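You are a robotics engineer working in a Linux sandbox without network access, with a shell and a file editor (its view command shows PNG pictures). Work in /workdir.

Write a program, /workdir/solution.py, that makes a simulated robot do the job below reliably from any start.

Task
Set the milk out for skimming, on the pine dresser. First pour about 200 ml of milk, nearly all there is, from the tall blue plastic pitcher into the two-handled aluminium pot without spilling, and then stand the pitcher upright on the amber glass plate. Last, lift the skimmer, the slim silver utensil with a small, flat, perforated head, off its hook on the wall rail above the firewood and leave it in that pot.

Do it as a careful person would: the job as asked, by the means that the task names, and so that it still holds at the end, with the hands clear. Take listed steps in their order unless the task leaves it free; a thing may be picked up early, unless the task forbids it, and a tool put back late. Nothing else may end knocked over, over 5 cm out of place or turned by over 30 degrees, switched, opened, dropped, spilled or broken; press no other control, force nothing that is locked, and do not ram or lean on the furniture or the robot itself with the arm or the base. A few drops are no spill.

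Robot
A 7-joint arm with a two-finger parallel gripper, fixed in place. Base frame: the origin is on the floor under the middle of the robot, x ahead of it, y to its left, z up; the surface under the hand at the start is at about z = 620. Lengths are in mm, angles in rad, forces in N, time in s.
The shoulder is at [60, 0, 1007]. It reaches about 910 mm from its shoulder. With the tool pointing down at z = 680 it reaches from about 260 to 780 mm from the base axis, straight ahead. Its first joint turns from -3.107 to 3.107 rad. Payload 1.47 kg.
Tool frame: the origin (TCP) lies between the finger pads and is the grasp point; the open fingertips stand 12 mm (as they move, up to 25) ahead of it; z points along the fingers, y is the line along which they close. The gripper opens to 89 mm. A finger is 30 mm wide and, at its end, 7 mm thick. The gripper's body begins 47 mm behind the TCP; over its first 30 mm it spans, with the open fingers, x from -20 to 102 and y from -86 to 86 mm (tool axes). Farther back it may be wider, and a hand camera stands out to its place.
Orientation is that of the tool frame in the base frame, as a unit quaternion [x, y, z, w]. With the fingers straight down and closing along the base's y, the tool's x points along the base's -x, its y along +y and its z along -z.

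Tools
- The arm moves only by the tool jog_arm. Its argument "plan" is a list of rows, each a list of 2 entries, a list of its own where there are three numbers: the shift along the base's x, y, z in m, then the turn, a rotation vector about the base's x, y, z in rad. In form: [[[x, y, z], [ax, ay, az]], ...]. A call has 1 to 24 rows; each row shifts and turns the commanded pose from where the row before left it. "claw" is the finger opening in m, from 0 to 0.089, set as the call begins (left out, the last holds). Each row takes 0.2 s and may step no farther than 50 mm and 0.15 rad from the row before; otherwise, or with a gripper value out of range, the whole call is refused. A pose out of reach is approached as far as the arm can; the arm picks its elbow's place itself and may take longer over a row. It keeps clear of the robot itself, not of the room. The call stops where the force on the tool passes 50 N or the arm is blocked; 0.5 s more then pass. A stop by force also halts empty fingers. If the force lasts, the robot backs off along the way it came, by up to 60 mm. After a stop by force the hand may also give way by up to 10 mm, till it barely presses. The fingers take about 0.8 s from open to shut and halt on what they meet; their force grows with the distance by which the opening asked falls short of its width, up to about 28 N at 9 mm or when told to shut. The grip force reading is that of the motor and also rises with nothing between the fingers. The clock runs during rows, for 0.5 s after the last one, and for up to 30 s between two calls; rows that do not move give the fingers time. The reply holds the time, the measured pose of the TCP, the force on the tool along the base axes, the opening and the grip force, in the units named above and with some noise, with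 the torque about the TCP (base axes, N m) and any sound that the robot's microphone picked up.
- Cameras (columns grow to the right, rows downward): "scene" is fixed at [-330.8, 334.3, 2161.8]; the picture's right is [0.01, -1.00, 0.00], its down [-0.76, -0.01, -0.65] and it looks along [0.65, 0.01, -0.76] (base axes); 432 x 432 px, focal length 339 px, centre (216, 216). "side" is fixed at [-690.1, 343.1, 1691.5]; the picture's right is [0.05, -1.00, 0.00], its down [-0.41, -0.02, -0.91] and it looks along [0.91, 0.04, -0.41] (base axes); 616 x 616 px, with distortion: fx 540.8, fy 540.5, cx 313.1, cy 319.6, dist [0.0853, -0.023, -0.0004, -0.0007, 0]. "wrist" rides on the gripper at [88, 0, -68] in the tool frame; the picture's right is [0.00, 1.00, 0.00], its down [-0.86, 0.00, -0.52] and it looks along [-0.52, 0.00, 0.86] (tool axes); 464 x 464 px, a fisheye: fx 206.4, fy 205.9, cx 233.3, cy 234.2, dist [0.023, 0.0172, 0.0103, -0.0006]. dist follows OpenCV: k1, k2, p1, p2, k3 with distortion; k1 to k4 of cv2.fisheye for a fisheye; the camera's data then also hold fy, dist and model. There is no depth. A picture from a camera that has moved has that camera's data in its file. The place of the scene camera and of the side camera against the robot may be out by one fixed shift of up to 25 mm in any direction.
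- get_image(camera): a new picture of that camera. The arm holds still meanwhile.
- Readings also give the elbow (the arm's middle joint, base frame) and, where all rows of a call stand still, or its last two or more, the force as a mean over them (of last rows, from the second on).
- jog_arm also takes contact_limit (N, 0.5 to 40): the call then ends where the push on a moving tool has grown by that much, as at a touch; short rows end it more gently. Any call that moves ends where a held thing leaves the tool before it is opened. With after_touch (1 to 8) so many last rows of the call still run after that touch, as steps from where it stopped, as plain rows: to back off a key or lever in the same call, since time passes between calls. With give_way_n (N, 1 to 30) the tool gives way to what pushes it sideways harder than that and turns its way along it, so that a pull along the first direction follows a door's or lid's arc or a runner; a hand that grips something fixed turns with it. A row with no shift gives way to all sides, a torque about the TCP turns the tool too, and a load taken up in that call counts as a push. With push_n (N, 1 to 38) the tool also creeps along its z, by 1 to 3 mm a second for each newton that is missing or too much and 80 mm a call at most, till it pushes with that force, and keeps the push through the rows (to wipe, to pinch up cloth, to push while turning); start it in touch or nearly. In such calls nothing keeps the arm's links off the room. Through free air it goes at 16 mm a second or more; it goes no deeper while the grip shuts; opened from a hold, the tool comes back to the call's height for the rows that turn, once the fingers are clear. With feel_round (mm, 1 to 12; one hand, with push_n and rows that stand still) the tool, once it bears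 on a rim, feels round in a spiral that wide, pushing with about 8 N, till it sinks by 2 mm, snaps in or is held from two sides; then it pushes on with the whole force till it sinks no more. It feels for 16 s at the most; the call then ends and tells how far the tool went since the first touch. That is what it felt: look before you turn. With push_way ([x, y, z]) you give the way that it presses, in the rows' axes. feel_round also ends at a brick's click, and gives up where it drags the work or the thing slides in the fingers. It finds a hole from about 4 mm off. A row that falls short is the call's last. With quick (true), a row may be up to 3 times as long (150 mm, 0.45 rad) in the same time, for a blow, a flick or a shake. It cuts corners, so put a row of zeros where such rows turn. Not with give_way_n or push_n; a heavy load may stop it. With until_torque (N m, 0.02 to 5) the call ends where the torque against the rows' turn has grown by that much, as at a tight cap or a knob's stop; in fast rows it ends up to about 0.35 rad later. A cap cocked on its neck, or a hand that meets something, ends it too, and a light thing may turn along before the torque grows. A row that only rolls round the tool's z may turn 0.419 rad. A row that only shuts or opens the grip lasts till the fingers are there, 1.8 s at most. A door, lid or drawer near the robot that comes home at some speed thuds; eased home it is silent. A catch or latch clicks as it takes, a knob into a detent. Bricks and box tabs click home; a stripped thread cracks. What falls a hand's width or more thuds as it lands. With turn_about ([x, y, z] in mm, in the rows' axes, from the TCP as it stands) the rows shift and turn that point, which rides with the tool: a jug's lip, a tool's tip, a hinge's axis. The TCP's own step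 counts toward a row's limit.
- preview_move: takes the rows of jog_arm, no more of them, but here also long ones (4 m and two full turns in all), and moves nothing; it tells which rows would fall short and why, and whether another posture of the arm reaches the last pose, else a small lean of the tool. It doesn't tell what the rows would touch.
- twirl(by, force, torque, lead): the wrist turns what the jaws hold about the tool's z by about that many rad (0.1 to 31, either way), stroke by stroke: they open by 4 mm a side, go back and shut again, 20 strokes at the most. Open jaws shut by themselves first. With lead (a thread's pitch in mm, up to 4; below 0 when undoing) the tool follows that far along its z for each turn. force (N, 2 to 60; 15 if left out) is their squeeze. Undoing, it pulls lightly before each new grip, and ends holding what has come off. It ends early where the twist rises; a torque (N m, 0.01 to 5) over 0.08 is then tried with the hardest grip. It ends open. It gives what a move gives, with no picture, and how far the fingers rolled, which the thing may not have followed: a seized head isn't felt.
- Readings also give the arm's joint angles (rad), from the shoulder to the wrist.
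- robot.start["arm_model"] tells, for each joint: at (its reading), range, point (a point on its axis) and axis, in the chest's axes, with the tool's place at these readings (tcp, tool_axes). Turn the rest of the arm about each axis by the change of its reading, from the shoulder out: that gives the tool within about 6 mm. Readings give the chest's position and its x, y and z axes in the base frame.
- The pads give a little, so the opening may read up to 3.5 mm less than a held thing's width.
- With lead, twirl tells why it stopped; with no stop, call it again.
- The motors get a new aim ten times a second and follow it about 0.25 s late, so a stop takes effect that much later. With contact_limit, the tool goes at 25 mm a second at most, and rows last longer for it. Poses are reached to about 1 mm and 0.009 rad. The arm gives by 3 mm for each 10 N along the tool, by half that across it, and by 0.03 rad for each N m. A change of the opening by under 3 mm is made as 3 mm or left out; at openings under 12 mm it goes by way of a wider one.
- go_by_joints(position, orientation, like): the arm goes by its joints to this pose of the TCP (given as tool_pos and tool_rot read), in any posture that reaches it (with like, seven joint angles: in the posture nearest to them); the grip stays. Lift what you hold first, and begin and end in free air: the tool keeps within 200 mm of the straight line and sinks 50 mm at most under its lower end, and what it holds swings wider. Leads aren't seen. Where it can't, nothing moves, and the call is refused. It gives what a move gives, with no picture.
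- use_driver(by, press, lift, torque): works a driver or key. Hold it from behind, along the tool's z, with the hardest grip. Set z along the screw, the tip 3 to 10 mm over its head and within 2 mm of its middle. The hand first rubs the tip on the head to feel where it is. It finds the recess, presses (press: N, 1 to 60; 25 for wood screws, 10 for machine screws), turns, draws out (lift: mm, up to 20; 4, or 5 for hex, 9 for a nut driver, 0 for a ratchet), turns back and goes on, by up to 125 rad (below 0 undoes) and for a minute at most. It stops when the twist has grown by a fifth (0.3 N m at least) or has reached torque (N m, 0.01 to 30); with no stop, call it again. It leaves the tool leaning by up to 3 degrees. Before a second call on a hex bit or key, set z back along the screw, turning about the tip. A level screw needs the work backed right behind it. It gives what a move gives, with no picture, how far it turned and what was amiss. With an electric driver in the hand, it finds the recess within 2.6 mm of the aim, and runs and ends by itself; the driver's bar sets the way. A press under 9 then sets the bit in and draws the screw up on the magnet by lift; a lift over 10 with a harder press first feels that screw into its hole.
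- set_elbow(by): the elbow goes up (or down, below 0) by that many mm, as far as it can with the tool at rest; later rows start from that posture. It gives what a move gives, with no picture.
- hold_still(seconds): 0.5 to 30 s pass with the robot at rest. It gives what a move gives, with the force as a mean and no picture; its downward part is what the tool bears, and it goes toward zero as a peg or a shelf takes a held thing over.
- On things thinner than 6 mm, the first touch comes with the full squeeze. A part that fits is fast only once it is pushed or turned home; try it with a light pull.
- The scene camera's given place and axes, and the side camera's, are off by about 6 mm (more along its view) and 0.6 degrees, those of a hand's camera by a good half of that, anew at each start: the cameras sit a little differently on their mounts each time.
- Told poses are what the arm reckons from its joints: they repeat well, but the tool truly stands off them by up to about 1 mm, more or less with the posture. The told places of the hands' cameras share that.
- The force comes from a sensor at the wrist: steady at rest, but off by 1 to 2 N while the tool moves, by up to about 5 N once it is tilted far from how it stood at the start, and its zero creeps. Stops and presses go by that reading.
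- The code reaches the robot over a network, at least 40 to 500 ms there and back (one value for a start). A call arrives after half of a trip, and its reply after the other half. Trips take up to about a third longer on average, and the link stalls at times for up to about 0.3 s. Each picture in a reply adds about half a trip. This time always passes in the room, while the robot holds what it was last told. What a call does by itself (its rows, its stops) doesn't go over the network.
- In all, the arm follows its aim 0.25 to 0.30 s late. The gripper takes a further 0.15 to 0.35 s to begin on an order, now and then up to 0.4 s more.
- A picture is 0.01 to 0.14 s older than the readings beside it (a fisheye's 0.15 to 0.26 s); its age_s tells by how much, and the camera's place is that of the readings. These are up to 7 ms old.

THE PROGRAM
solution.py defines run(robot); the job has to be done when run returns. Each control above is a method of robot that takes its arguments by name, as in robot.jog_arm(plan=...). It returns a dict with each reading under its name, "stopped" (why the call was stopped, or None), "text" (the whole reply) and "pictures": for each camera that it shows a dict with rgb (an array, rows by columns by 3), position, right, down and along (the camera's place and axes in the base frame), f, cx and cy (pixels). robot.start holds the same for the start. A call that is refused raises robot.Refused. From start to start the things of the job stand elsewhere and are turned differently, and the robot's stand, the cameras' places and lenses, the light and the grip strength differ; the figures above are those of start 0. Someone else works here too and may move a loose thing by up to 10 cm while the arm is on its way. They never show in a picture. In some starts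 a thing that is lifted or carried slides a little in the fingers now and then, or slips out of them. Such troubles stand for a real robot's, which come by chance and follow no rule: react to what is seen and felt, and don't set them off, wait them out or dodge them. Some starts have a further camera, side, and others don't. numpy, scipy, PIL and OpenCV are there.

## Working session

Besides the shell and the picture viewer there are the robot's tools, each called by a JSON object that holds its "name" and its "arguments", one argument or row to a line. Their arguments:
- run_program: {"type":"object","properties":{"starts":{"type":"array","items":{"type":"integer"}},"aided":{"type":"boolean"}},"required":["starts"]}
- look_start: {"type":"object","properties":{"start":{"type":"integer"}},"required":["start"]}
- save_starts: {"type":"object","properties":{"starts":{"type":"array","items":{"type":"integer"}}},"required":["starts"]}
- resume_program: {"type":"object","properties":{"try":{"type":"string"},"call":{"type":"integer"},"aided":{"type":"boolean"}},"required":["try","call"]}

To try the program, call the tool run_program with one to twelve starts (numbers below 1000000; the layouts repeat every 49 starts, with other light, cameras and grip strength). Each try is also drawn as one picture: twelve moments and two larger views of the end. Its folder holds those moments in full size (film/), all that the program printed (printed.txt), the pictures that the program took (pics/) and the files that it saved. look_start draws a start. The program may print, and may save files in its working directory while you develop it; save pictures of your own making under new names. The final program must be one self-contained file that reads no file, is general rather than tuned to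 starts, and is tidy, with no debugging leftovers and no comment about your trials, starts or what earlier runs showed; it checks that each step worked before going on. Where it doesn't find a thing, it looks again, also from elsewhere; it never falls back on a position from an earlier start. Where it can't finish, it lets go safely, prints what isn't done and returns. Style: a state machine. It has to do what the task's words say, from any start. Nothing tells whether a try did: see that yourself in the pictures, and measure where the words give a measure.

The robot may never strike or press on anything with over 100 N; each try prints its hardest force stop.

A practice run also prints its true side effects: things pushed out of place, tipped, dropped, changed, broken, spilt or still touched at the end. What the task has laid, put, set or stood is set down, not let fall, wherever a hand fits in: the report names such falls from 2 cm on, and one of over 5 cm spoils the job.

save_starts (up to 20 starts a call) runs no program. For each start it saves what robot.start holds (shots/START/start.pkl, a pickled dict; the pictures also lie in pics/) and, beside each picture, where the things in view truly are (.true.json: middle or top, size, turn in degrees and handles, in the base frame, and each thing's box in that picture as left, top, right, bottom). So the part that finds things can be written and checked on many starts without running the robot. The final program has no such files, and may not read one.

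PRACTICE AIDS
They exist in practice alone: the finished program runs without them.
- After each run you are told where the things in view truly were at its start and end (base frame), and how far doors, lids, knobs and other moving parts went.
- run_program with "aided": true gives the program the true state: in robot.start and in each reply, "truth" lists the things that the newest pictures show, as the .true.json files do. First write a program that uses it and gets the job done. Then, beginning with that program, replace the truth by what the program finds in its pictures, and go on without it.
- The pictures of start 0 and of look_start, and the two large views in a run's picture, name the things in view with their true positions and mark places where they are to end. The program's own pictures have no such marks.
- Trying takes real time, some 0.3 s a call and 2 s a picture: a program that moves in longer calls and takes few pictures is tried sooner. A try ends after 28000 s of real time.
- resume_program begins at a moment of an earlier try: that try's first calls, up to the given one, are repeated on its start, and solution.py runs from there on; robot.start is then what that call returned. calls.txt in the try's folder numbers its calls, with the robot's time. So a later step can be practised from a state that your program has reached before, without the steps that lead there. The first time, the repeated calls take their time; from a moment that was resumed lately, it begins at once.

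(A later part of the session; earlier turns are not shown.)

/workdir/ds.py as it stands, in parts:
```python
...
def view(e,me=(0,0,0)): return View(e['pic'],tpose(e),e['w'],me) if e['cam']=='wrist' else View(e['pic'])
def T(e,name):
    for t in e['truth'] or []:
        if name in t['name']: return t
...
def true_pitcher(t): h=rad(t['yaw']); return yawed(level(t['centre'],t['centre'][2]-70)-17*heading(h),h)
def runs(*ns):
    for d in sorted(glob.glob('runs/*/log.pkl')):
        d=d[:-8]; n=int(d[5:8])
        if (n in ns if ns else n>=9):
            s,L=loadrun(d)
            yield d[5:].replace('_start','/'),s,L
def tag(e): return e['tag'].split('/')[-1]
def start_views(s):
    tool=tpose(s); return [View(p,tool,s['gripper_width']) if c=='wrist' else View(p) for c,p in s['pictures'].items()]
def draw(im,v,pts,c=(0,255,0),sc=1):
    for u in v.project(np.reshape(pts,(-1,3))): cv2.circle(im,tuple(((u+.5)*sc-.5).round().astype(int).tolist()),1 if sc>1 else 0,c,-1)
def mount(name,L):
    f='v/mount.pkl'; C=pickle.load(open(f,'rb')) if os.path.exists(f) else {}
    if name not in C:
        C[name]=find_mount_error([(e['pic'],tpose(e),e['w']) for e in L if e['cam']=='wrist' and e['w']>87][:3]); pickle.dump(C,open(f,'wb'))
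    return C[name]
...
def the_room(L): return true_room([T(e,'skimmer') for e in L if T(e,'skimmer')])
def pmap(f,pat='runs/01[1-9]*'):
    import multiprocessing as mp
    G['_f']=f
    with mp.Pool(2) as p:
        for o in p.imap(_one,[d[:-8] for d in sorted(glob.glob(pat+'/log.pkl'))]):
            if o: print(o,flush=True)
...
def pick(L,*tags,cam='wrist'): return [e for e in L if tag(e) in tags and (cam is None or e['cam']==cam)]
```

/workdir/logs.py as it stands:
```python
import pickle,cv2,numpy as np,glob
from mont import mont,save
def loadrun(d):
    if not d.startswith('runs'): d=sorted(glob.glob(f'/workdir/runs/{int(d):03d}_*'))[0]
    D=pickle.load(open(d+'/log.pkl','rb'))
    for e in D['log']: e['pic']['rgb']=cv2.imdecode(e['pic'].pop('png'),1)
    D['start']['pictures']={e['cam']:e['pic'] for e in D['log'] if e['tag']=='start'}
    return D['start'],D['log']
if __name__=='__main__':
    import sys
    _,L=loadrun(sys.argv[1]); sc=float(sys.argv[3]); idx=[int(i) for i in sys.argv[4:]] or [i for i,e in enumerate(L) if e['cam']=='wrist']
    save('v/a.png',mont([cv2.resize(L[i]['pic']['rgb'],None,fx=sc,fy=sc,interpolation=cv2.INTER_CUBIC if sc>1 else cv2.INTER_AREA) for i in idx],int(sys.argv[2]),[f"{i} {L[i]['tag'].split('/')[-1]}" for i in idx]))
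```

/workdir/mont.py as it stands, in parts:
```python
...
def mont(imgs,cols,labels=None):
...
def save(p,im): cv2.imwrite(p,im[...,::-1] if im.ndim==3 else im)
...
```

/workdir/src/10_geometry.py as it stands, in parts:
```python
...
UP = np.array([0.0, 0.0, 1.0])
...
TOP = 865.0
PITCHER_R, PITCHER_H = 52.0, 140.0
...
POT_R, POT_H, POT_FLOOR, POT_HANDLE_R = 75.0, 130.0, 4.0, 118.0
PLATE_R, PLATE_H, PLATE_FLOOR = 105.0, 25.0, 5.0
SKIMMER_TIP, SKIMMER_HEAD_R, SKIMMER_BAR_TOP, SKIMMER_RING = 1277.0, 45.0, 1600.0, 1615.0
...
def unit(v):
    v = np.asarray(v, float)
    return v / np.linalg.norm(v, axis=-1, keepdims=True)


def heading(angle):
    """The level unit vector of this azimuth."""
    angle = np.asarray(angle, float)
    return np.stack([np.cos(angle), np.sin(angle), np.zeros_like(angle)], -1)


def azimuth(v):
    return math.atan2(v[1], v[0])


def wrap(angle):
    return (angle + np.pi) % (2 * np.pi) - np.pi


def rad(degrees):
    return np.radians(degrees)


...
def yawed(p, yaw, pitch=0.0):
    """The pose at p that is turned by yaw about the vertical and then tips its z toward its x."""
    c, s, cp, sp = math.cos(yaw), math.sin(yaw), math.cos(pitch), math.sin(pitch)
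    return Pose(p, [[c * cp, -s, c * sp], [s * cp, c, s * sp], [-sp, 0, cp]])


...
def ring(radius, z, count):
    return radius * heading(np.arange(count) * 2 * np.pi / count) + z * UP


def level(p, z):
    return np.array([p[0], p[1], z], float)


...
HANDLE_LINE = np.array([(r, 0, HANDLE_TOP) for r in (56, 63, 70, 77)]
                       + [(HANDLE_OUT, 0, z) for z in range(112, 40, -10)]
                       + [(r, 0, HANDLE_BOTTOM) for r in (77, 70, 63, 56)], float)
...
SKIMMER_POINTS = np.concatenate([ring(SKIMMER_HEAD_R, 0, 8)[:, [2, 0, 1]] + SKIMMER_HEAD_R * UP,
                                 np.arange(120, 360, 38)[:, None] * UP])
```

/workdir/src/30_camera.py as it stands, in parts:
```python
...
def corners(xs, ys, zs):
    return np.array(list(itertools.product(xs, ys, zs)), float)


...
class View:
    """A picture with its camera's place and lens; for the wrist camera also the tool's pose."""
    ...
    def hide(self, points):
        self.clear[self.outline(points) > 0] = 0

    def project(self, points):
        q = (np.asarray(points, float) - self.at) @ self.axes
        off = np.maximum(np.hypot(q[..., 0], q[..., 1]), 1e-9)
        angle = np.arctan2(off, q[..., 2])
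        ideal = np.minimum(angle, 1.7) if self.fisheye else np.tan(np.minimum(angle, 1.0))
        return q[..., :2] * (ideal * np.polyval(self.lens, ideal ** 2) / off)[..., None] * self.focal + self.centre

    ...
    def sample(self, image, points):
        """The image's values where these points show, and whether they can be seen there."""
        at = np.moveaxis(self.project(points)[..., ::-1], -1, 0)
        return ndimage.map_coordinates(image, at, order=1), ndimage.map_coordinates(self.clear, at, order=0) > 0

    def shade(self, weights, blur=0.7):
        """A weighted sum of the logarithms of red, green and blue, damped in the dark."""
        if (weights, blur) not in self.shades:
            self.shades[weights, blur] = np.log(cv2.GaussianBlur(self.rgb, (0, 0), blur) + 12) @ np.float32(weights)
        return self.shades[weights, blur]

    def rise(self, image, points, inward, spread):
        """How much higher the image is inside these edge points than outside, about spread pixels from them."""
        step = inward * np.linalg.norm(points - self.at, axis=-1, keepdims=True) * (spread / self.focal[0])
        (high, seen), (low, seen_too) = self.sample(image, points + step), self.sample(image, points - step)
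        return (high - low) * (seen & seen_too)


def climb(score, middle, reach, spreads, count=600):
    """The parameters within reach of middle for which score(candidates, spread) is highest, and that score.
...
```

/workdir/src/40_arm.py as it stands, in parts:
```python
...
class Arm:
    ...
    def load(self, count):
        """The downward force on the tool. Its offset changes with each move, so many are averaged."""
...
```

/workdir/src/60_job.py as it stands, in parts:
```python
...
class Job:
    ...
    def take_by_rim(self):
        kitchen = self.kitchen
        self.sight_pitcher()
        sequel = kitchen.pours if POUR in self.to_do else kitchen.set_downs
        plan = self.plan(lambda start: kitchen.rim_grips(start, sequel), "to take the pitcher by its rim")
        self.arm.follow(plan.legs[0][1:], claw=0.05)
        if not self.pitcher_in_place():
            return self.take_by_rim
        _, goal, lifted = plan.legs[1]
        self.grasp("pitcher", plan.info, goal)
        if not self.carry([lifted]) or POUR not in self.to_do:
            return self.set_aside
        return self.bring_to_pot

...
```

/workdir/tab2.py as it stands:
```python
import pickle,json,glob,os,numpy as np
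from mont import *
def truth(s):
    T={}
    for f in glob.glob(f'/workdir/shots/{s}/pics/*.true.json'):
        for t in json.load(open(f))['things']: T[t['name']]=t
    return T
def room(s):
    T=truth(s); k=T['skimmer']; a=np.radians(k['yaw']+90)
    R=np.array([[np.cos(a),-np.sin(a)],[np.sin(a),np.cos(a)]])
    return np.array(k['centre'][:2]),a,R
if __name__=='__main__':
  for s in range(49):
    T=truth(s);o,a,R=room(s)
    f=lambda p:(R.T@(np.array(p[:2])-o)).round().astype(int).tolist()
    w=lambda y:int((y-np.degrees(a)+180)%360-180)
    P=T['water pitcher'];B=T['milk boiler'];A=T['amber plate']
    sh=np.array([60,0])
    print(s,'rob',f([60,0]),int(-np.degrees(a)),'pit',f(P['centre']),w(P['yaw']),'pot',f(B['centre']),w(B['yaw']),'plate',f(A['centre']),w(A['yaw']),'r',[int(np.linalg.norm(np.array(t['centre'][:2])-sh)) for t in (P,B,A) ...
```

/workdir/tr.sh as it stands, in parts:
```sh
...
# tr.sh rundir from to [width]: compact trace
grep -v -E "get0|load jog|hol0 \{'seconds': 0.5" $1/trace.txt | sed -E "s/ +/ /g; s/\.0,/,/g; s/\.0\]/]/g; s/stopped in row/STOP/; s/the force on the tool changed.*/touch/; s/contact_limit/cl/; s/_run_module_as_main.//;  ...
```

View /workdir/v/a.png

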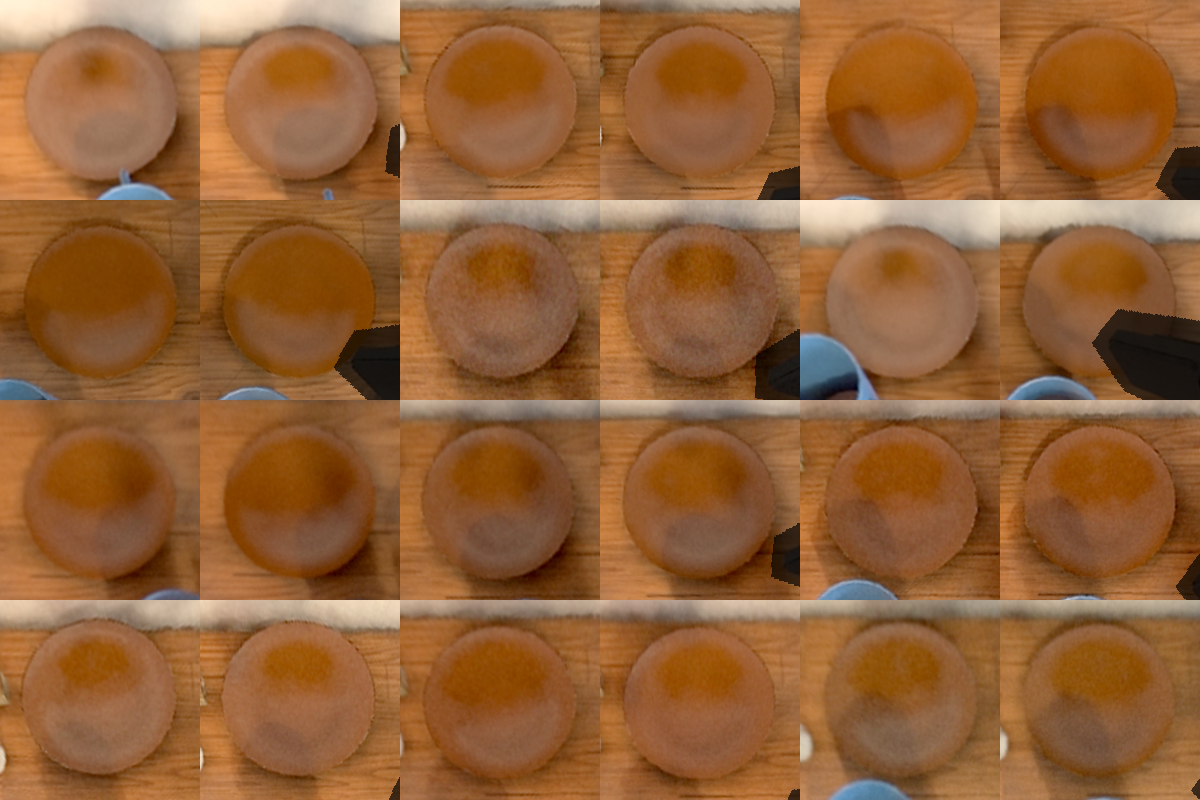

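```bash
cd /workdir && cat > t1.py <<'E'
from ds import *
ims=[];lab=[]
for n,s,L in runs():
    first={}; held=False
    for i,e in enumerate(L):
        held|=e['w']<30
        for t in e['truth'] or []:
            k=t['name']
            if 'mug' in k or 'jar' in k or 'bun' in k or (held and k in('water pitcher','skimmer')): continue
            if k in first and np.abs(np.subtract(first[k],t['centre'])).max()>4: print(n,i,tag(e),k,first[k],t['centre'])
            first[k]=t['centre']
    if n in('012/40','012/17','012/9','011/3'):
        me=mount(n,L); B=[i for i,e in enumerate(L) if tag(e)=='bring_to_pot'][-4:]
        for i in (B[0]-2,B[1],B[2],B[3]):
            e=L[i]; v=view(e,me); im=e['pic']['rgb'].copy(); draw(im,v,level(T(e,'boiler')['centre'],TOP+130)+ring(74,0,40)); ims.append(cv2.resize(im[40:420],None,fx=.72,fy=.72,interpolation=cv2.INTER_AREA)); lab.append(f'{n} {i}')
save('v/a.png',mont(ims,4,lab))
E
python t1.py | head -20
```

```text
010/1 6 take_by_rim bread roll [408.0, 1010.0, 898.0] [528.0, 1010.0, 898.0]
010/1 7 take_by_rim bread roll [528.0, 1010.0, 898.0] [408.0, 1010.0, 898.0]
010/1 16 stand_on_plate bread roll [408.0, 1010.0, 898.0] [528.0, 1010.0, 898.0]
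010/2 7 take_by_rim bread roll [458.0, 960.0, 898.0] [578.0, 960.0, 898.0]
010/2 16 stand_on_plate bread roll [578.0, 960.0, 898.0] [458.0, 960.0, 898.0]
010/2 17 stand_on_plate bread roll [458.0, 960.0, 898.0] [578.0, 960.0, 898.0]
010/2 18 stand_on_plate bread roll [578.0, 960.0, 898.0] [458.0, 960.0, 898.0]
010/5 16 stand_on_plate amber plate [607.0, 592.0, 877.0] [616.0, 592.0, 877.0]
010/5 17 stand_on_plate amber plate [616.0, 592.0, 877.0] [626.0, 592.0, 877.0]
010/5 18 stand_on_plate amber plate [626.0, 592.0, 877.0] [634.0, 592.0, 877.0]
010/5 19 stand_on_plate amber plate [634.0, 592.0, 877.0] [697.0, 594.0, 877.0]
010/5 21 stand_on_plate amber plate [697.0, 594.0, 877.0] [705.0, 593.0, 896.0]
010/5 22 stand_on_plate amber plate [705.0, 593.0, 896.0] [697.0, 594.0, 877.0]
010/5 24 stand_on_plate amber plate [697.0, 594.0, 877.0] [701.0, 594.0, 890.0]
010/5 25 stand_on_plate amber plate [701.0, 594.0, 890.0] [693.0, 591.0, 877.0]
012/11 7 pitcher_in_place bread roll [408.0, 910.0, 898.0] [528.0, 910.0, 898.0]
012/11 8 carry bread roll [528.0, 910.0, 898.0] [408.0, 910.0, 898.0]
012/11 8 carry bread roll [408.0, 910.0, 898.0] [528.0, 910.0, 898.0]
012/11 9 carry bread roll [528.0, 910.0, 898.0] [408.0, 910.0, 898.0]
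012/27 24 carry bread roll [-320.0, 896.0, 898.0] [-235.0, 981.0, 898.0]
```

View /workdir/v/a.png

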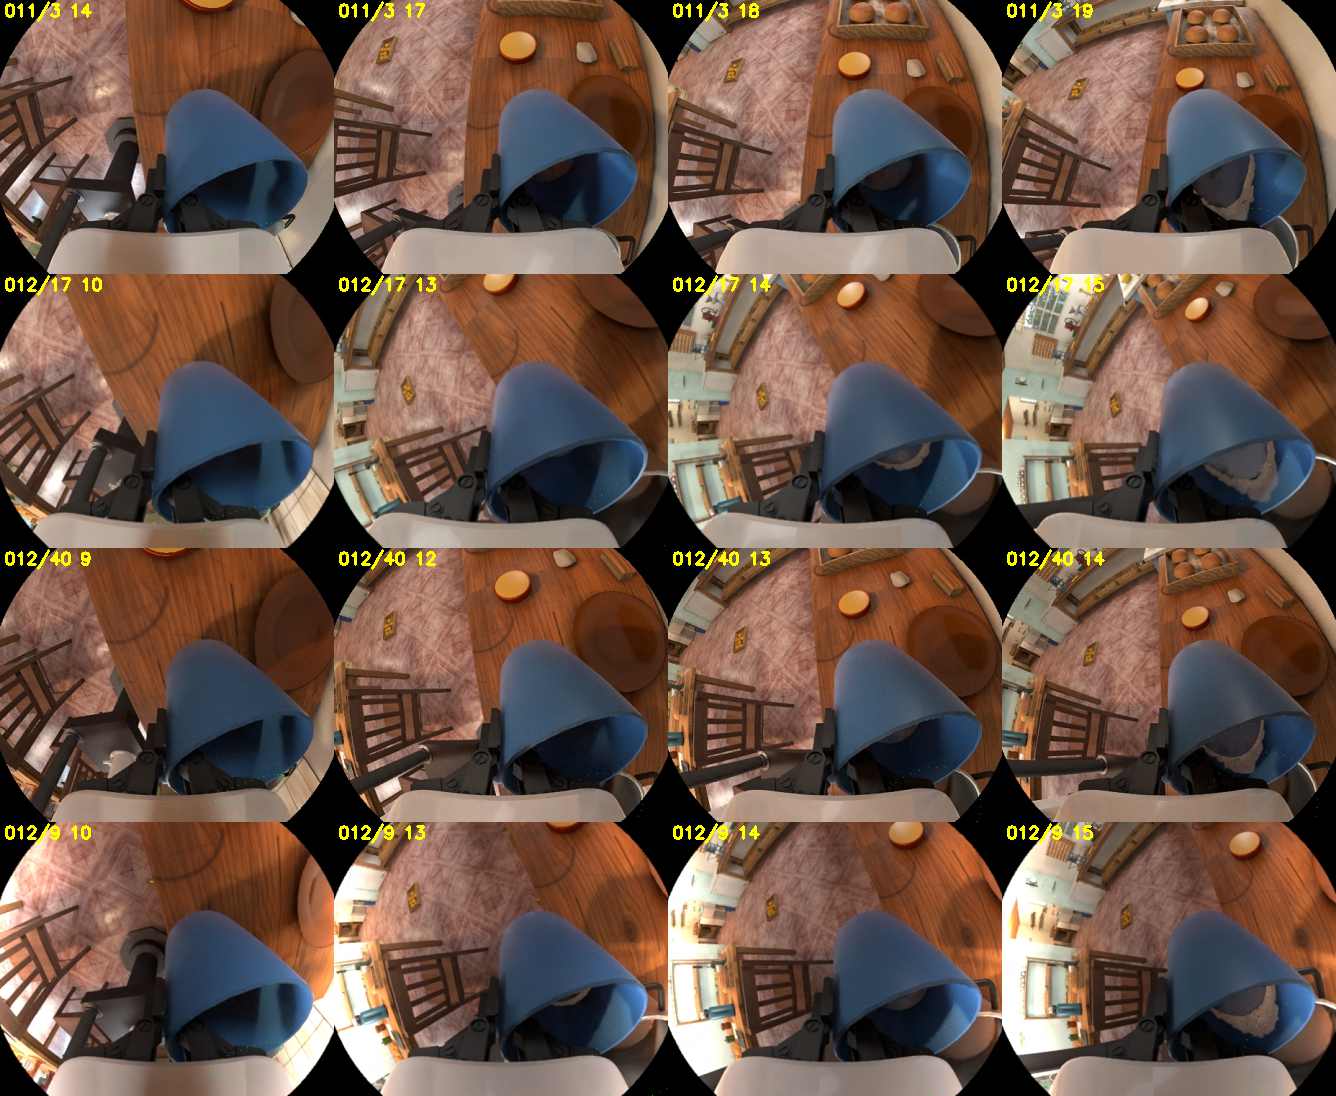

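```bash
cd /workdir && cat > t1.py <<'E'
from ds import *
for n,s,L in runs():
    first={}; held=False
    for i,e in enumerate(L):
        held|=e['w']<30
        for t in e['truth'] or []:
            k=t['name']
            if n=='010/5' or 'mug' in k or 'jar' in k or 'roll' in k or (held and k in('water pitcher','skimmer')): continue
            if k in first and np.abs(np.subtract(first[k],t['centre'])).max()>4: print(n,i,tag(e),k,first[k],t['centre'])
            first[k]=t['centre']
ims=[];lab=[]
for s in range(0,48,2):
    S=load(s); tr=tab2.truth(s); tr=tr if isinstance(tr,list) else list(tr.values()); pot=[t for t in tr if 'boiler' in t['name']][0]
    for c in('scene','side'):
        v=View(S['pictures'][c]); u=v.project(np.array(pot['centre'],float)); h=int(220*v.focal[0]/np.linalg.norm(v.at-pot['centre']))
        ims.append(cv2.resize(cv2.getRectSubPix(S['pictures'][c]['rgb'],(2*h,2*h),tuple(u)),(160,160),interpolation=cv2.INTER_CUBIC)); lab.append(f'{s}' if c=='scene' else '')
save('v/a.png',mont(ims,8,lab))
E
python t1.py | head -20
```

```text
(no output)
```

View /workdir/v/a.png

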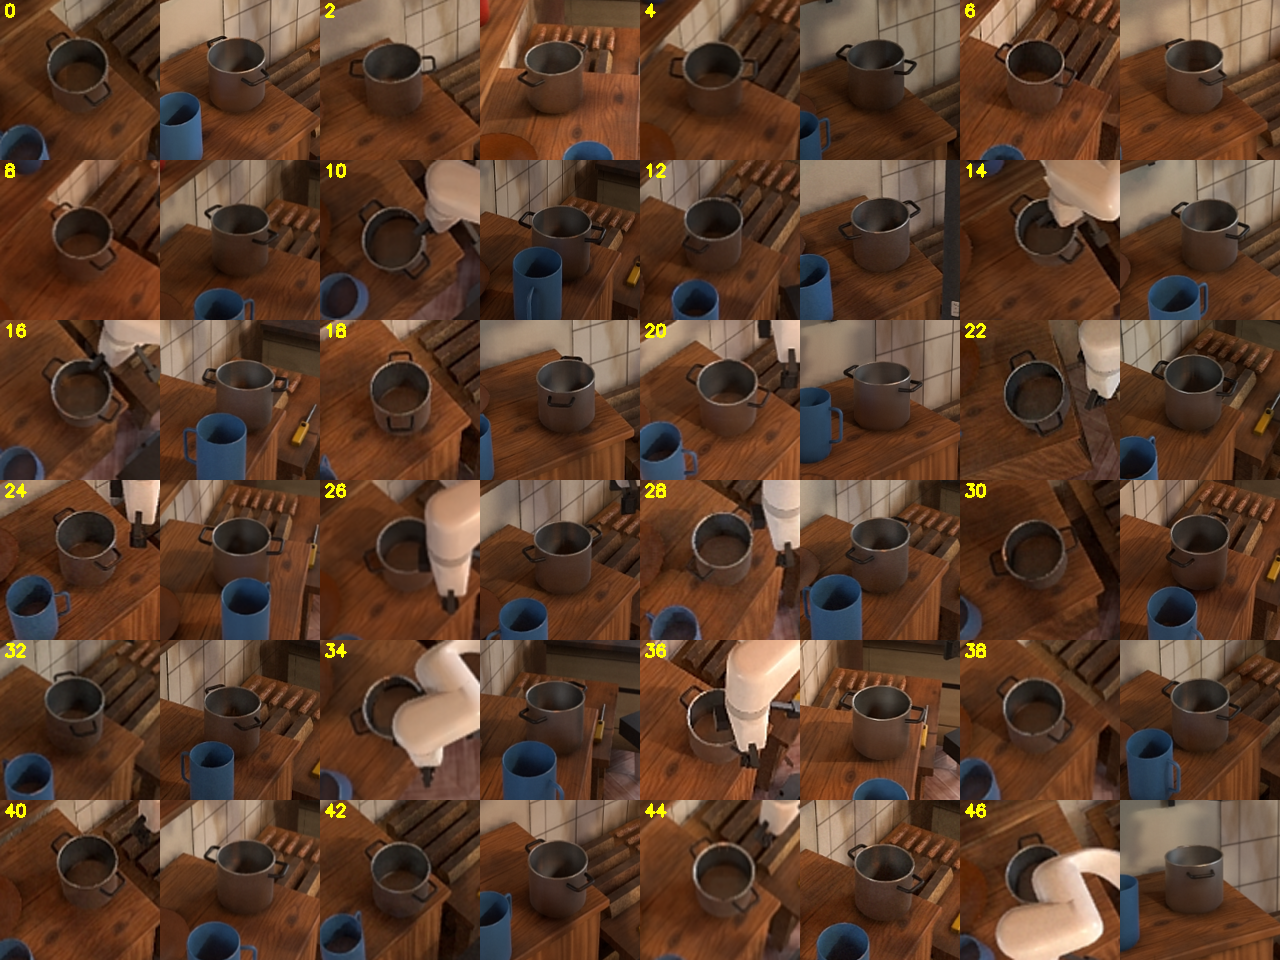

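```bash
cd /workdir
cat > t1.py <<'E'
from ds import *
ims=[];lab=[]
for n,s,L in runs(12):
    if n in('012/40','012/17','012/9'):
        me=mount(n,L); B=pick(L,'take_skimmer'); t=T(B[0],'skimmer'); S=yawed(level(t['centre'],SKIMMER_TIP),rad(t['yaw']+90))
        for k in (0,1,4):
            e=B[k]; v=view(e,me); im=e['pic']['rgb'].copy()
            if k<2: draw(im,v,S(SKIMMER_POINTS))
            ims.append(im[10:400]); lab.append(f'{n} {k}')
save('v/a.png',mont(ims,3,lab))
E
python t1.py
```

```text
(no output)
```

View /workdir/v/a.png

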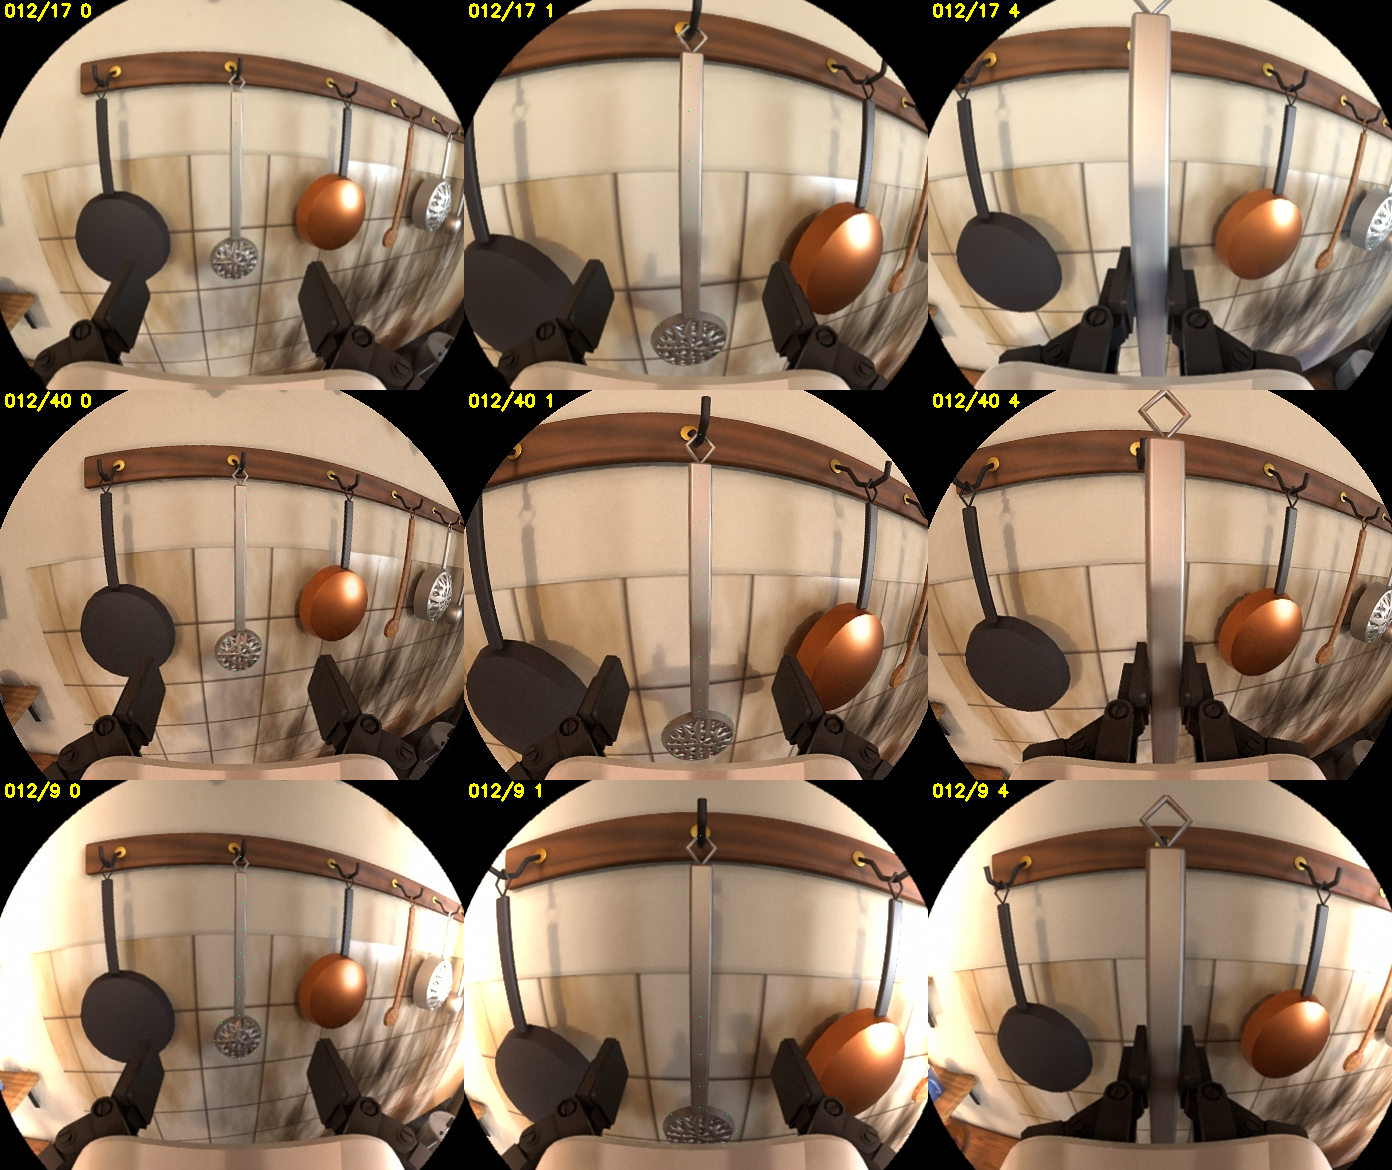

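```bash
cd /workdir && cat > src/32_pitcher.py <<'E'


# ---------------------------------------------------------------- finding the things

BLUE, BRIGHT, RED = (-1.0, 0.0, 1.0), (0.2, 0.5, 0.3), (1.0, -1.0, 0.0)
AROUND = ring(1.0, 0, 48)
COARSE, FINE = (12, 8, 5, 3, 2, 1.5, 1.5), (5, 3, 2, 1.5, 1.5, 1.5)
PITCHER_HULL = np.vstack([ring(PITCHER_R + 3, 0, 16), ring(PITCHER_R + 3, PITCHER_H, 16)])
POT_HULL = np.vstack([ring(POT_R + 3, 0, 16), ring(POT_R + 3, POT_H, 16)])


def pitcher_fit(view, feet, spread, axes=np.eye(3)[None]):
    """How well the blue outline and the dark mouth of a pitcher show in each of these poses."""
    eye = ((view.at - feet)[:, None] @ axes)[:, 0]
    facing = eye @ AROUND.T > PITCHER_R
    graze = np.arccos(np.minimum(1, PITCHER_R / np.hypot(eye[:, :1], eye[:, 1:2])))
    sides = heading(np.arctan2(eye[:, 1:2], eye[:, :1]) + graze * np.repeat([1, -1], 10))
    outward = np.concatenate([AROUND + 0 * feet[:, None], sides], 1) @ axes.transpose(0, 2, 1)
    heights = np.hstack([~facing, np.tile(np.linspace(0.1, 0.9, 10), (len(feet), 2))])[..., None]
    foot, up, mouth = feet[:, None], PITCHER_H * axes[:, None, :, 2], outward[:, :len(AROUND)]
    outline = view.rise(np.clip(view.shade(BLUE), -0.45, 0.35), foot + PITCHER_R * outward + heights * up, -outward, spread)
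    near_rim = view.rise(view.shade(BRIGHT), foot + (PITCHER_R - 4.5) * mouth + up, mouth, spread) * facing
    return (np.tanh(outline / 0.45).sum(1) + np.tanh(near_rim / 0.35).sum(1)) / outline.shape[1]


def pot_fit(view, feet, spread):
    """How well the pot's rim shows, brighter than its inside and greyer than the wood, at each of these places."""
    rim = feet[:, None] + POT_H * UP
    inner = view.rise(view.shade(BRIGHT), rim + (POT_R - 4) * AROUND, AROUND, spread)
    outer = view.rise(view.shade(BLUE), rim + (POT_R + 2) * AROUND, -AROUND, spread)
    return (np.tanh(inner / 0.4) + 0.5 * np.tanh(outer / 0.25)).mean(1) / 1.5


def plate_fit(view, feet, spread):
    """How well the plate's rim shows at each of these places: redder than the wood, lighter or darker."""
    rim = feet[:, None] + (PLATE_H - 1) * UP + PLATE_R * AROUND
    light, red = (ndimage.uniform_filter1d(np.clip(view.rise(view.shade(weights), rim, -AROUND, spread), -most, most) / most,
                                           5, mode="wrap") for weights, most in ((BRIGHT, 0.1), (RED, 0.05)))
    return (np.abs(light) + red).mean(1) / 2


def locate(fit, views, middle, reach, spreads=COARSE):
    """Where within reach of middle a thing shows best on the level, and how well it does."""
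    def score(shifts, spread):
        return np.mean([fit(view, middle + shifts @ np.eye(2, 3), spread) for view in views], 0)

    shift, best = climb(score, np.zeros(2), np.full(2, reach), spreads, max(300, int(2 * reach)))
    return middle + shift @ np.eye(2, 3), best


def clearest_turn(views, foot, line, weights, aside):
    """The yaw at which this line of points on a thing shows most clearly as a ridge."""
    yaws = rad(np.arange(360.0))
    points = foot + np.array([yawed((0, 0, 0), yaw)(line) for yaw in yaws])
    total, count = 0, 8
    for view in views:
        across = aside * unit(np.cross(points - view.at, np.gradient(points, axis=1)))
        (on, seen), (left, _), (right, _) = (view.sample(view.shade(weights), points + k * across) for k in (0, 1, -1))
        total, count = total + (np.clip(on - np.maximum(left, right), 0, 0.8) * seen).sum(1), count + seen.sum(1)
    return yaws[ndimage.gaussian_filter1d(total / count, 1.5, mode="wrap").argmax()]


POT_HANDLE = np.array([(r, -26, 112) for r in range(80, 108, 6)] + [(110, y, 112) for y in range(-21, 22, 6)]
                      + [(r, 26, 112) for r in range(104, 76, -6)], float)
E
cat > t1.py <<'E'
from ds import *
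def f(n,L,me):
    room=the_room(L); t0=time.time(); o=''
    sv=[view(e,me) for e in pick(L,'survey')[:2]]; e=pick(L,'survey')[0]; mid=room((230,300,TOP))
    P=true_pitcher(T(e,'pitcher')); p,ft=locate(pitcher_fit,sv,mid,400); o+=f"pit{(p-P.p)[:2]} {ft:.2f} "
    for v in sv: v.hide(p+PITCHER_HULL)
    o+=f"h{np.degrees(wrap(clearest_turn(sv,p,HANDLE_LINE,BLUE,9)-azimuth(P.R[:,0]))):.0f} "
    o+=f"(2nd {locate(pitcher_fit,sv,mid,400)[1]:.2f}) "
    t=T(e,'boiler'); q,ft=locate(pot_fit,sv,mid,400); o+=f"pot{(q-t['centre'])[:2]} {ft:.2f} "
    for v in sv: v.hide(q+POT_HULL)
    o+=f"h{np.degrees(wrap(2*(clearest_turn(sv,q,np.vstack([POT_HANDLE,POT_HANDLE*(-1,-1,1)]),(-.5,-.5,0),9)-rad(t['yaw']))))/2:.0f} "
    o+=f"(2nd {locate(pot_fit,sv,mid,400)[1]:.2f}) "
    t=T(e,'plate'); q,ft=locate(plate_fit,sv,mid,400); o+=f"pla{(q-t['centre'])[:2]} {ft:.2f} "
    for v in sv: v.hide(level(t['centre'],TOP)+ring(120,24,20))
    o+=f"(2nd {locate(plate_fit,sv,mid,400)[1]:.2f}) "
    return o+f"{time.time()-t0:.0f}s"
pmap(f)
E
OMP_NUM_THREADS=1 python t1.py
```

```text
011/0   pit[-1.1 -2.2] 1.10 h0 (2nd 0.17) pot[ 0.1 -0.2] 0.52 h0 (2nd 0.10) pla[-144.7  158.5] 0.50 (2nd 0.47) 4s
011/3   pit[0.  1.8] 0.97 h-1 (2nd 0.11) pot[-0.5  1.1] 0.92 h1 (2nd 0.10) pla[63.7 23.2] 0.48 (2nd 0.42) 4s
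011/5   pit[-2.1 -1. ] 0.95 h-2 (2nd 0.09) pot[-2.5 -0.7] 0.83 h0 (2nd 0.10) pla[-10.2  -3.2] 0.81 (2nd 0.41) 4s
012/11  pit[-1.6 -0.5] 1.05 h0 (2nd 0.12) pot[-0.6  0.6] 0.92 h0 (2nd 0.10) pla[-8.5  1.4] 0.73 (2nd 0.41) 4s
012/12  pit[ 1.6 -0.1] 1.05 h-1 (2nd 0.17) pot[0.1 0.6] 0.51 h-1 (2nd 0.08) pla[-15.6  35.6] 0.44 (2nd 0.44) 5s
012/17  pit[-0.1  2.4] 1.08 h0 (2nd 0.10) pot[-1.  -1.4] 0.46 h-1 (2nd 0.09) pla[-142.7  163.4] 0.49 (2nd 0.46) 5s
012/27  pit[-0.2  0.7] 0.85 h125 (2nd 0.09) pot[-0.6 -0.7] 0.53 h1 (2nd 0.09) pla[-5.9 -9.5] 0.80 (2nd 0.43) 6s
012/35  pit[-1.6 -0.2] 1.06 h-1 (2nd 0.10) pot[0.  2.2] 0.42 h0 (2nd 0.09) pla[-7.2 -8.9] 0.65 (2nd 0.43) 5s
012/40  pit[-0.9 -1.8] 1.01 h2 (2nd 0.10) pot[-1.3 -0.8] 0.91 h0 (2nd 0.09) pla[-7.4 -2.7] 0.61 (2nd 0.45) 5s
012/6   pit[4.5 2.8] 1.01 h0 (2nd 0.12) pot[3.9 0.6] 0.92 h0 (2nd 0.10) pla[78.4 38. ] 0.37 (2nd 0.42) 4s
012/7   pit[-1.4  3.4] 0.88 h0 (2nd 0.08) pot[-0.   2.6] 0.90 h0 (2nd 0.09) pla[-12.5   2.1] 0.69 (2nd 0.42) 3s
012/8   pit[2.7 1.8] 1.04 h0 (2nd 0.16) pot[1.1 1.5] 0.82 h0 (2nd 0.10) pla[75.7 35.6] 0.45 (2nd 0.41) 4s
012/9   pit[1.2 2. ] 1.04 h0 (2nd 0.11) pot[0.5 1.5] 0.72 h0 (2nd 0.09) pla[-15.7  -2.7] 0.59 (2nd 0.43) 4s
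```

```bash
cd /workdir && cat > t1.py <<'E'
from ds import *
ims=[];lab=[]
def rimg(v,img,c,z,half,step,R):
    u=np.arange(half,-half,-step); P=level(c,z)+u[:,None,None]*R[:,0]+u[None,:,None]*R[:,1]
    return v.sample(img,P)[0]
for n,s,L in runs(11,12):
    if n not in('011/3','012/12','012/17','012/6','012/8'): continue
    me=mount(n,L); room=the_room(L); e=pick(L,'survey')[0]; v=view(e,me); c=T(e,'plate')['centre']
    for w,g in(((0,1,0),250),((1,-1,0),700),((0,1,-1),400),((.3,.5,.2),0)):
        if g: a=rimg(v,v.shade(w),c,TOP+24,150,1.4,room.R); a=128+g*(a-np.median(a))
        else: a=rimg(v,ndimage.gaussian_gradient_magnitude(v.shade(w),.6),c,TOP+24,150,1.4,room.R)*4000
        ims.append(np.clip(a,0,255).astype(np.uint8)); lab.append(n)
save('v/a.png',mont([ims[4*j+i] for i in range(4) for j in range(5)],5,[lab[4*j+i] for i in range(4) for j in range(5)]))
E
python t1.py
```

```text
(no output)
```

View /workdir/v/a.png

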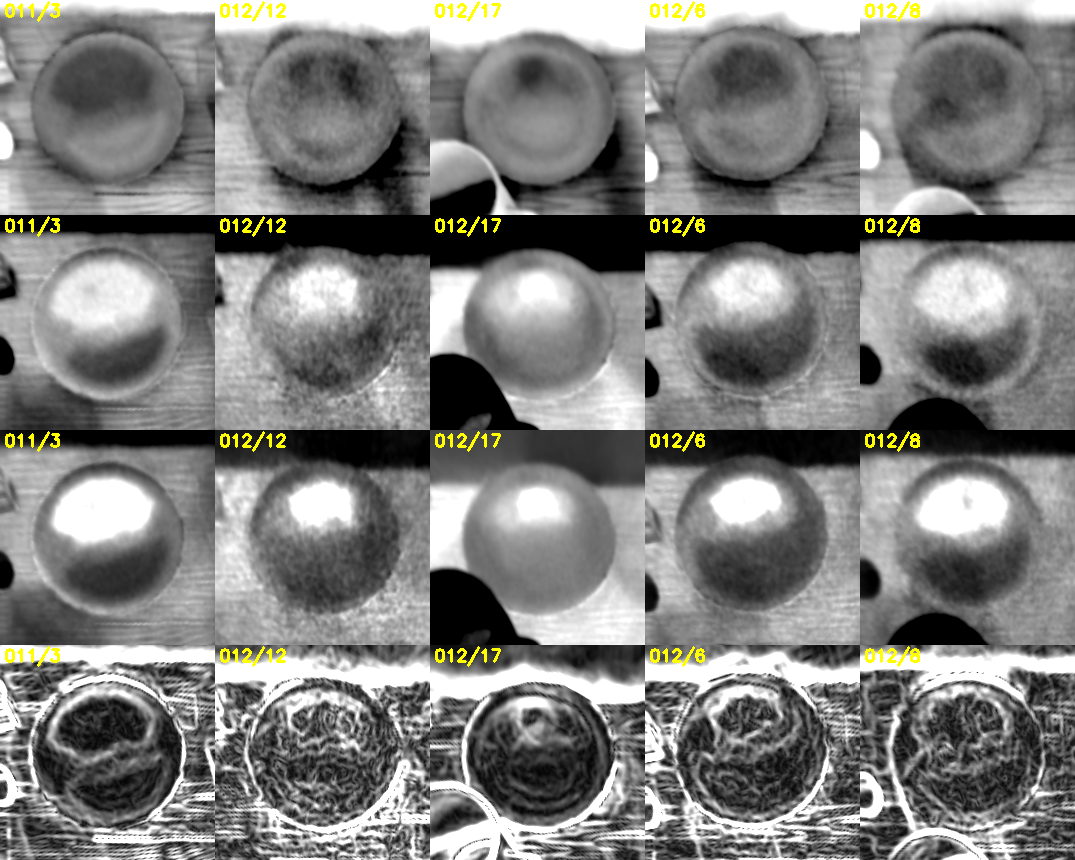

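```bash
cd /workdir && cat > t1.py <<'E'
from ds import *
A=ring(1.,0,96); TAN=np.cross(UP,A)
def chg(view,pts,way,spread,sm,ws):
    return np.sqrt(sum(ndimage.uniform_filter1d(view.rise(view.shade(w),pts,way,spread),sm,mode='wrap')**2 for w in ws))
W3=((.3,.5,.2),(1,-1,0),(0,.7,-.7))
def v1(view,feet,spread,ws=W3,sm=3,sc=.06,k=1,r=106):
    c=feet[:,None]+24*UP
    return (np.tanh(chg(view,c+r*A,A,spread,sm,ws)/sc)-k*np.tanh(chg(view,c+(r-11)*A,A,spread,sm,ws)/sc)).mean(1)
def v2(view,feet,spread,ws=W3,sm=3,sc=.02,r=106):
    c=feet[:,None]+24*UP; a=chg(view,c+r*A,A,spread,sm,ws); b=chg(view,c+r*A,TAN,spread,sm,ws); d=chg(view,c+(r-11)*A,A,spread,sm,ws)
    return ((a-(b+d)/2)/(a+(b+d)/2+sc)).mean(1)
V={'v1':v1,'v1k.5':partial(v1,k=.5),'v2':v2,'v2g':partial(v2,ws=W3[:1]),'v2sm5':partial(v2,sm=5),'v2r104':partial(v2,r=104)}
print(list(V))
def f(n,L,me):
    room=the_room(L); o=''
    sv=[view(e,me) for e in pick(L,'survey')[:2]]; e=pick(L,'survey')[0]; c=level(T(e,'plate')['centre'],TOP)
    for v in sv: v.hide(true_pitcher(T(e,'pitcher'))(PITCHER_HULL)); v.hide(level(T(e,'boiler')['centre'],TOP)+POT_HULL)
    g=room(corners(np.arange(80,400,5),np.arange(80,600,5),[TOP])); far=np.linalg.norm(g-c,axis=1)>22; h=c+corners(np.arange(-12,13),np.arange(-12,13),[0])
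    for k,fn in V.items():
        a=sum(fn(v,g,1.3) for v in sv)/2; b=sum(fn(v,h,1.3) for v in sv)/2; d=(h[b.argmax()]-c)@room.R
        o+=f"{b.max():.2f}/{a[far].max():.2f} {d[0]:2.0f},{d[1]:2.0f} | "
    return o
pmap(f)
E
OMP_NUM_THREADS=1 python t1.py
```

```text
['v1', 'v1k.5', 'v2', 'v2g', 'v2sm5', 'v2r104']
011/0   0.38/0.21 -6,-2 | 0.68/0.47 -6,-2 | 0.66/0.18 -4,-1 | 0.60/0.18 -4,-2 | 0.67/0.21 -4,-1 | 0.63/0.17 -4,-1 | 
011/3   0.23/0.24 -1, 1 | 0.60/0.46 -1, 1 | 0.49/0.22 -1, 1 | 0.49/0.21 -1, 1 | 0.50/0.24 -1, 1 | 0.41/0.22 -1,-1 | 
011/5   0.30/0.22 -7,-4 | 0.62/0.47 -7,-4 | 0.53/0.24 -6,-3 | 0.36/0.21 -5,-3 | 0.55/0.26 -6,-3 | 0.53/0.20 -9,-2 | 
012/11  0.23/0.28 -9,-3 | 0.58/0.45 -5, 0 | 0.47/0.21 -3,-1 | 0.38/0.21 -3, 0 | 0.47/0.24 -3,-1 | 0.42/0.21 -4, 0 | 
012/12  0.26/0.19  3, 0 | 0.61/0.46  2,-1 | 0.56/0.19 -1,-2 | 0.53/0.21  0,-1 | 0.58/0.22 -1,-2 | 0.47/0.20  0,-3 | 
012/17  0.35/0.21  0,-4 | 0.63/0.41 -1,-3 | 0.57/0.17  1,-2 | 0.52/0.16  1,-4 | 0.59/0.18  1,-2 | 0.54/0.19  1,-4 | 
012/27  0.22/0.26 16,-1 | 0.54/0.43 -5,-1 | 0.42/0.21 -3, 1 | 0.42/0.20 -1, 1 | 0.42/0.24 -3, 1 | 0.37/0.21 -8, 2 | 
012/35  0.23/0.20 16, 1 | 0.56/0.51 -1, 4 | 0.51/0.26 -3, 4 | 0.52/0.26 -3, 4 | 0.52/0.28 -3, 4 | 0.41/0.28 -4, 4 | 
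012/40  0.27/0.26 -4, 2 | 0.62/0.50 -5, 1 | 0.58/0.27 -4,-1 | 0.61/0.28 -4,-1 | 0.60/0.29 -4,-1 | 0.51/0.30 -4,-2 | 
012/6   0.21/0.28  7, 4 | 0.58/0.52  6, 4 | 0.48/0.28  5, 3 | 0.45/0.30  5, 3 | 0.49/0.31  5, 3 | 0.41/0.30 12, 1 | 
012/7   0.20/0.28  1, 3 | 0.57/0.46 -1, 2 | 0.44/0.22 -1, 2 | 0.45/0.20 -2, 2 | 0.46/0.24 -1, 2 | 0.36/0.22  3, 6 | 
012/8   0.24/0.27  4, 1 | 0.59/0.47  3, 0 | 0.50/0.23  2, 0 | 0.54/0.26  2, 1 | 0.52/0.26  2, 0 | 0.42/0.27  7, 2 | 
012/9   0.26/0.20  2,-2 | 0.61/0.45  1,-1 | 0.50/0.20  1, 1 | 0.48/0.19  0, 0 | 0.52/0.23  1, 1 | 0.39/0.20  1, 1 | 
```

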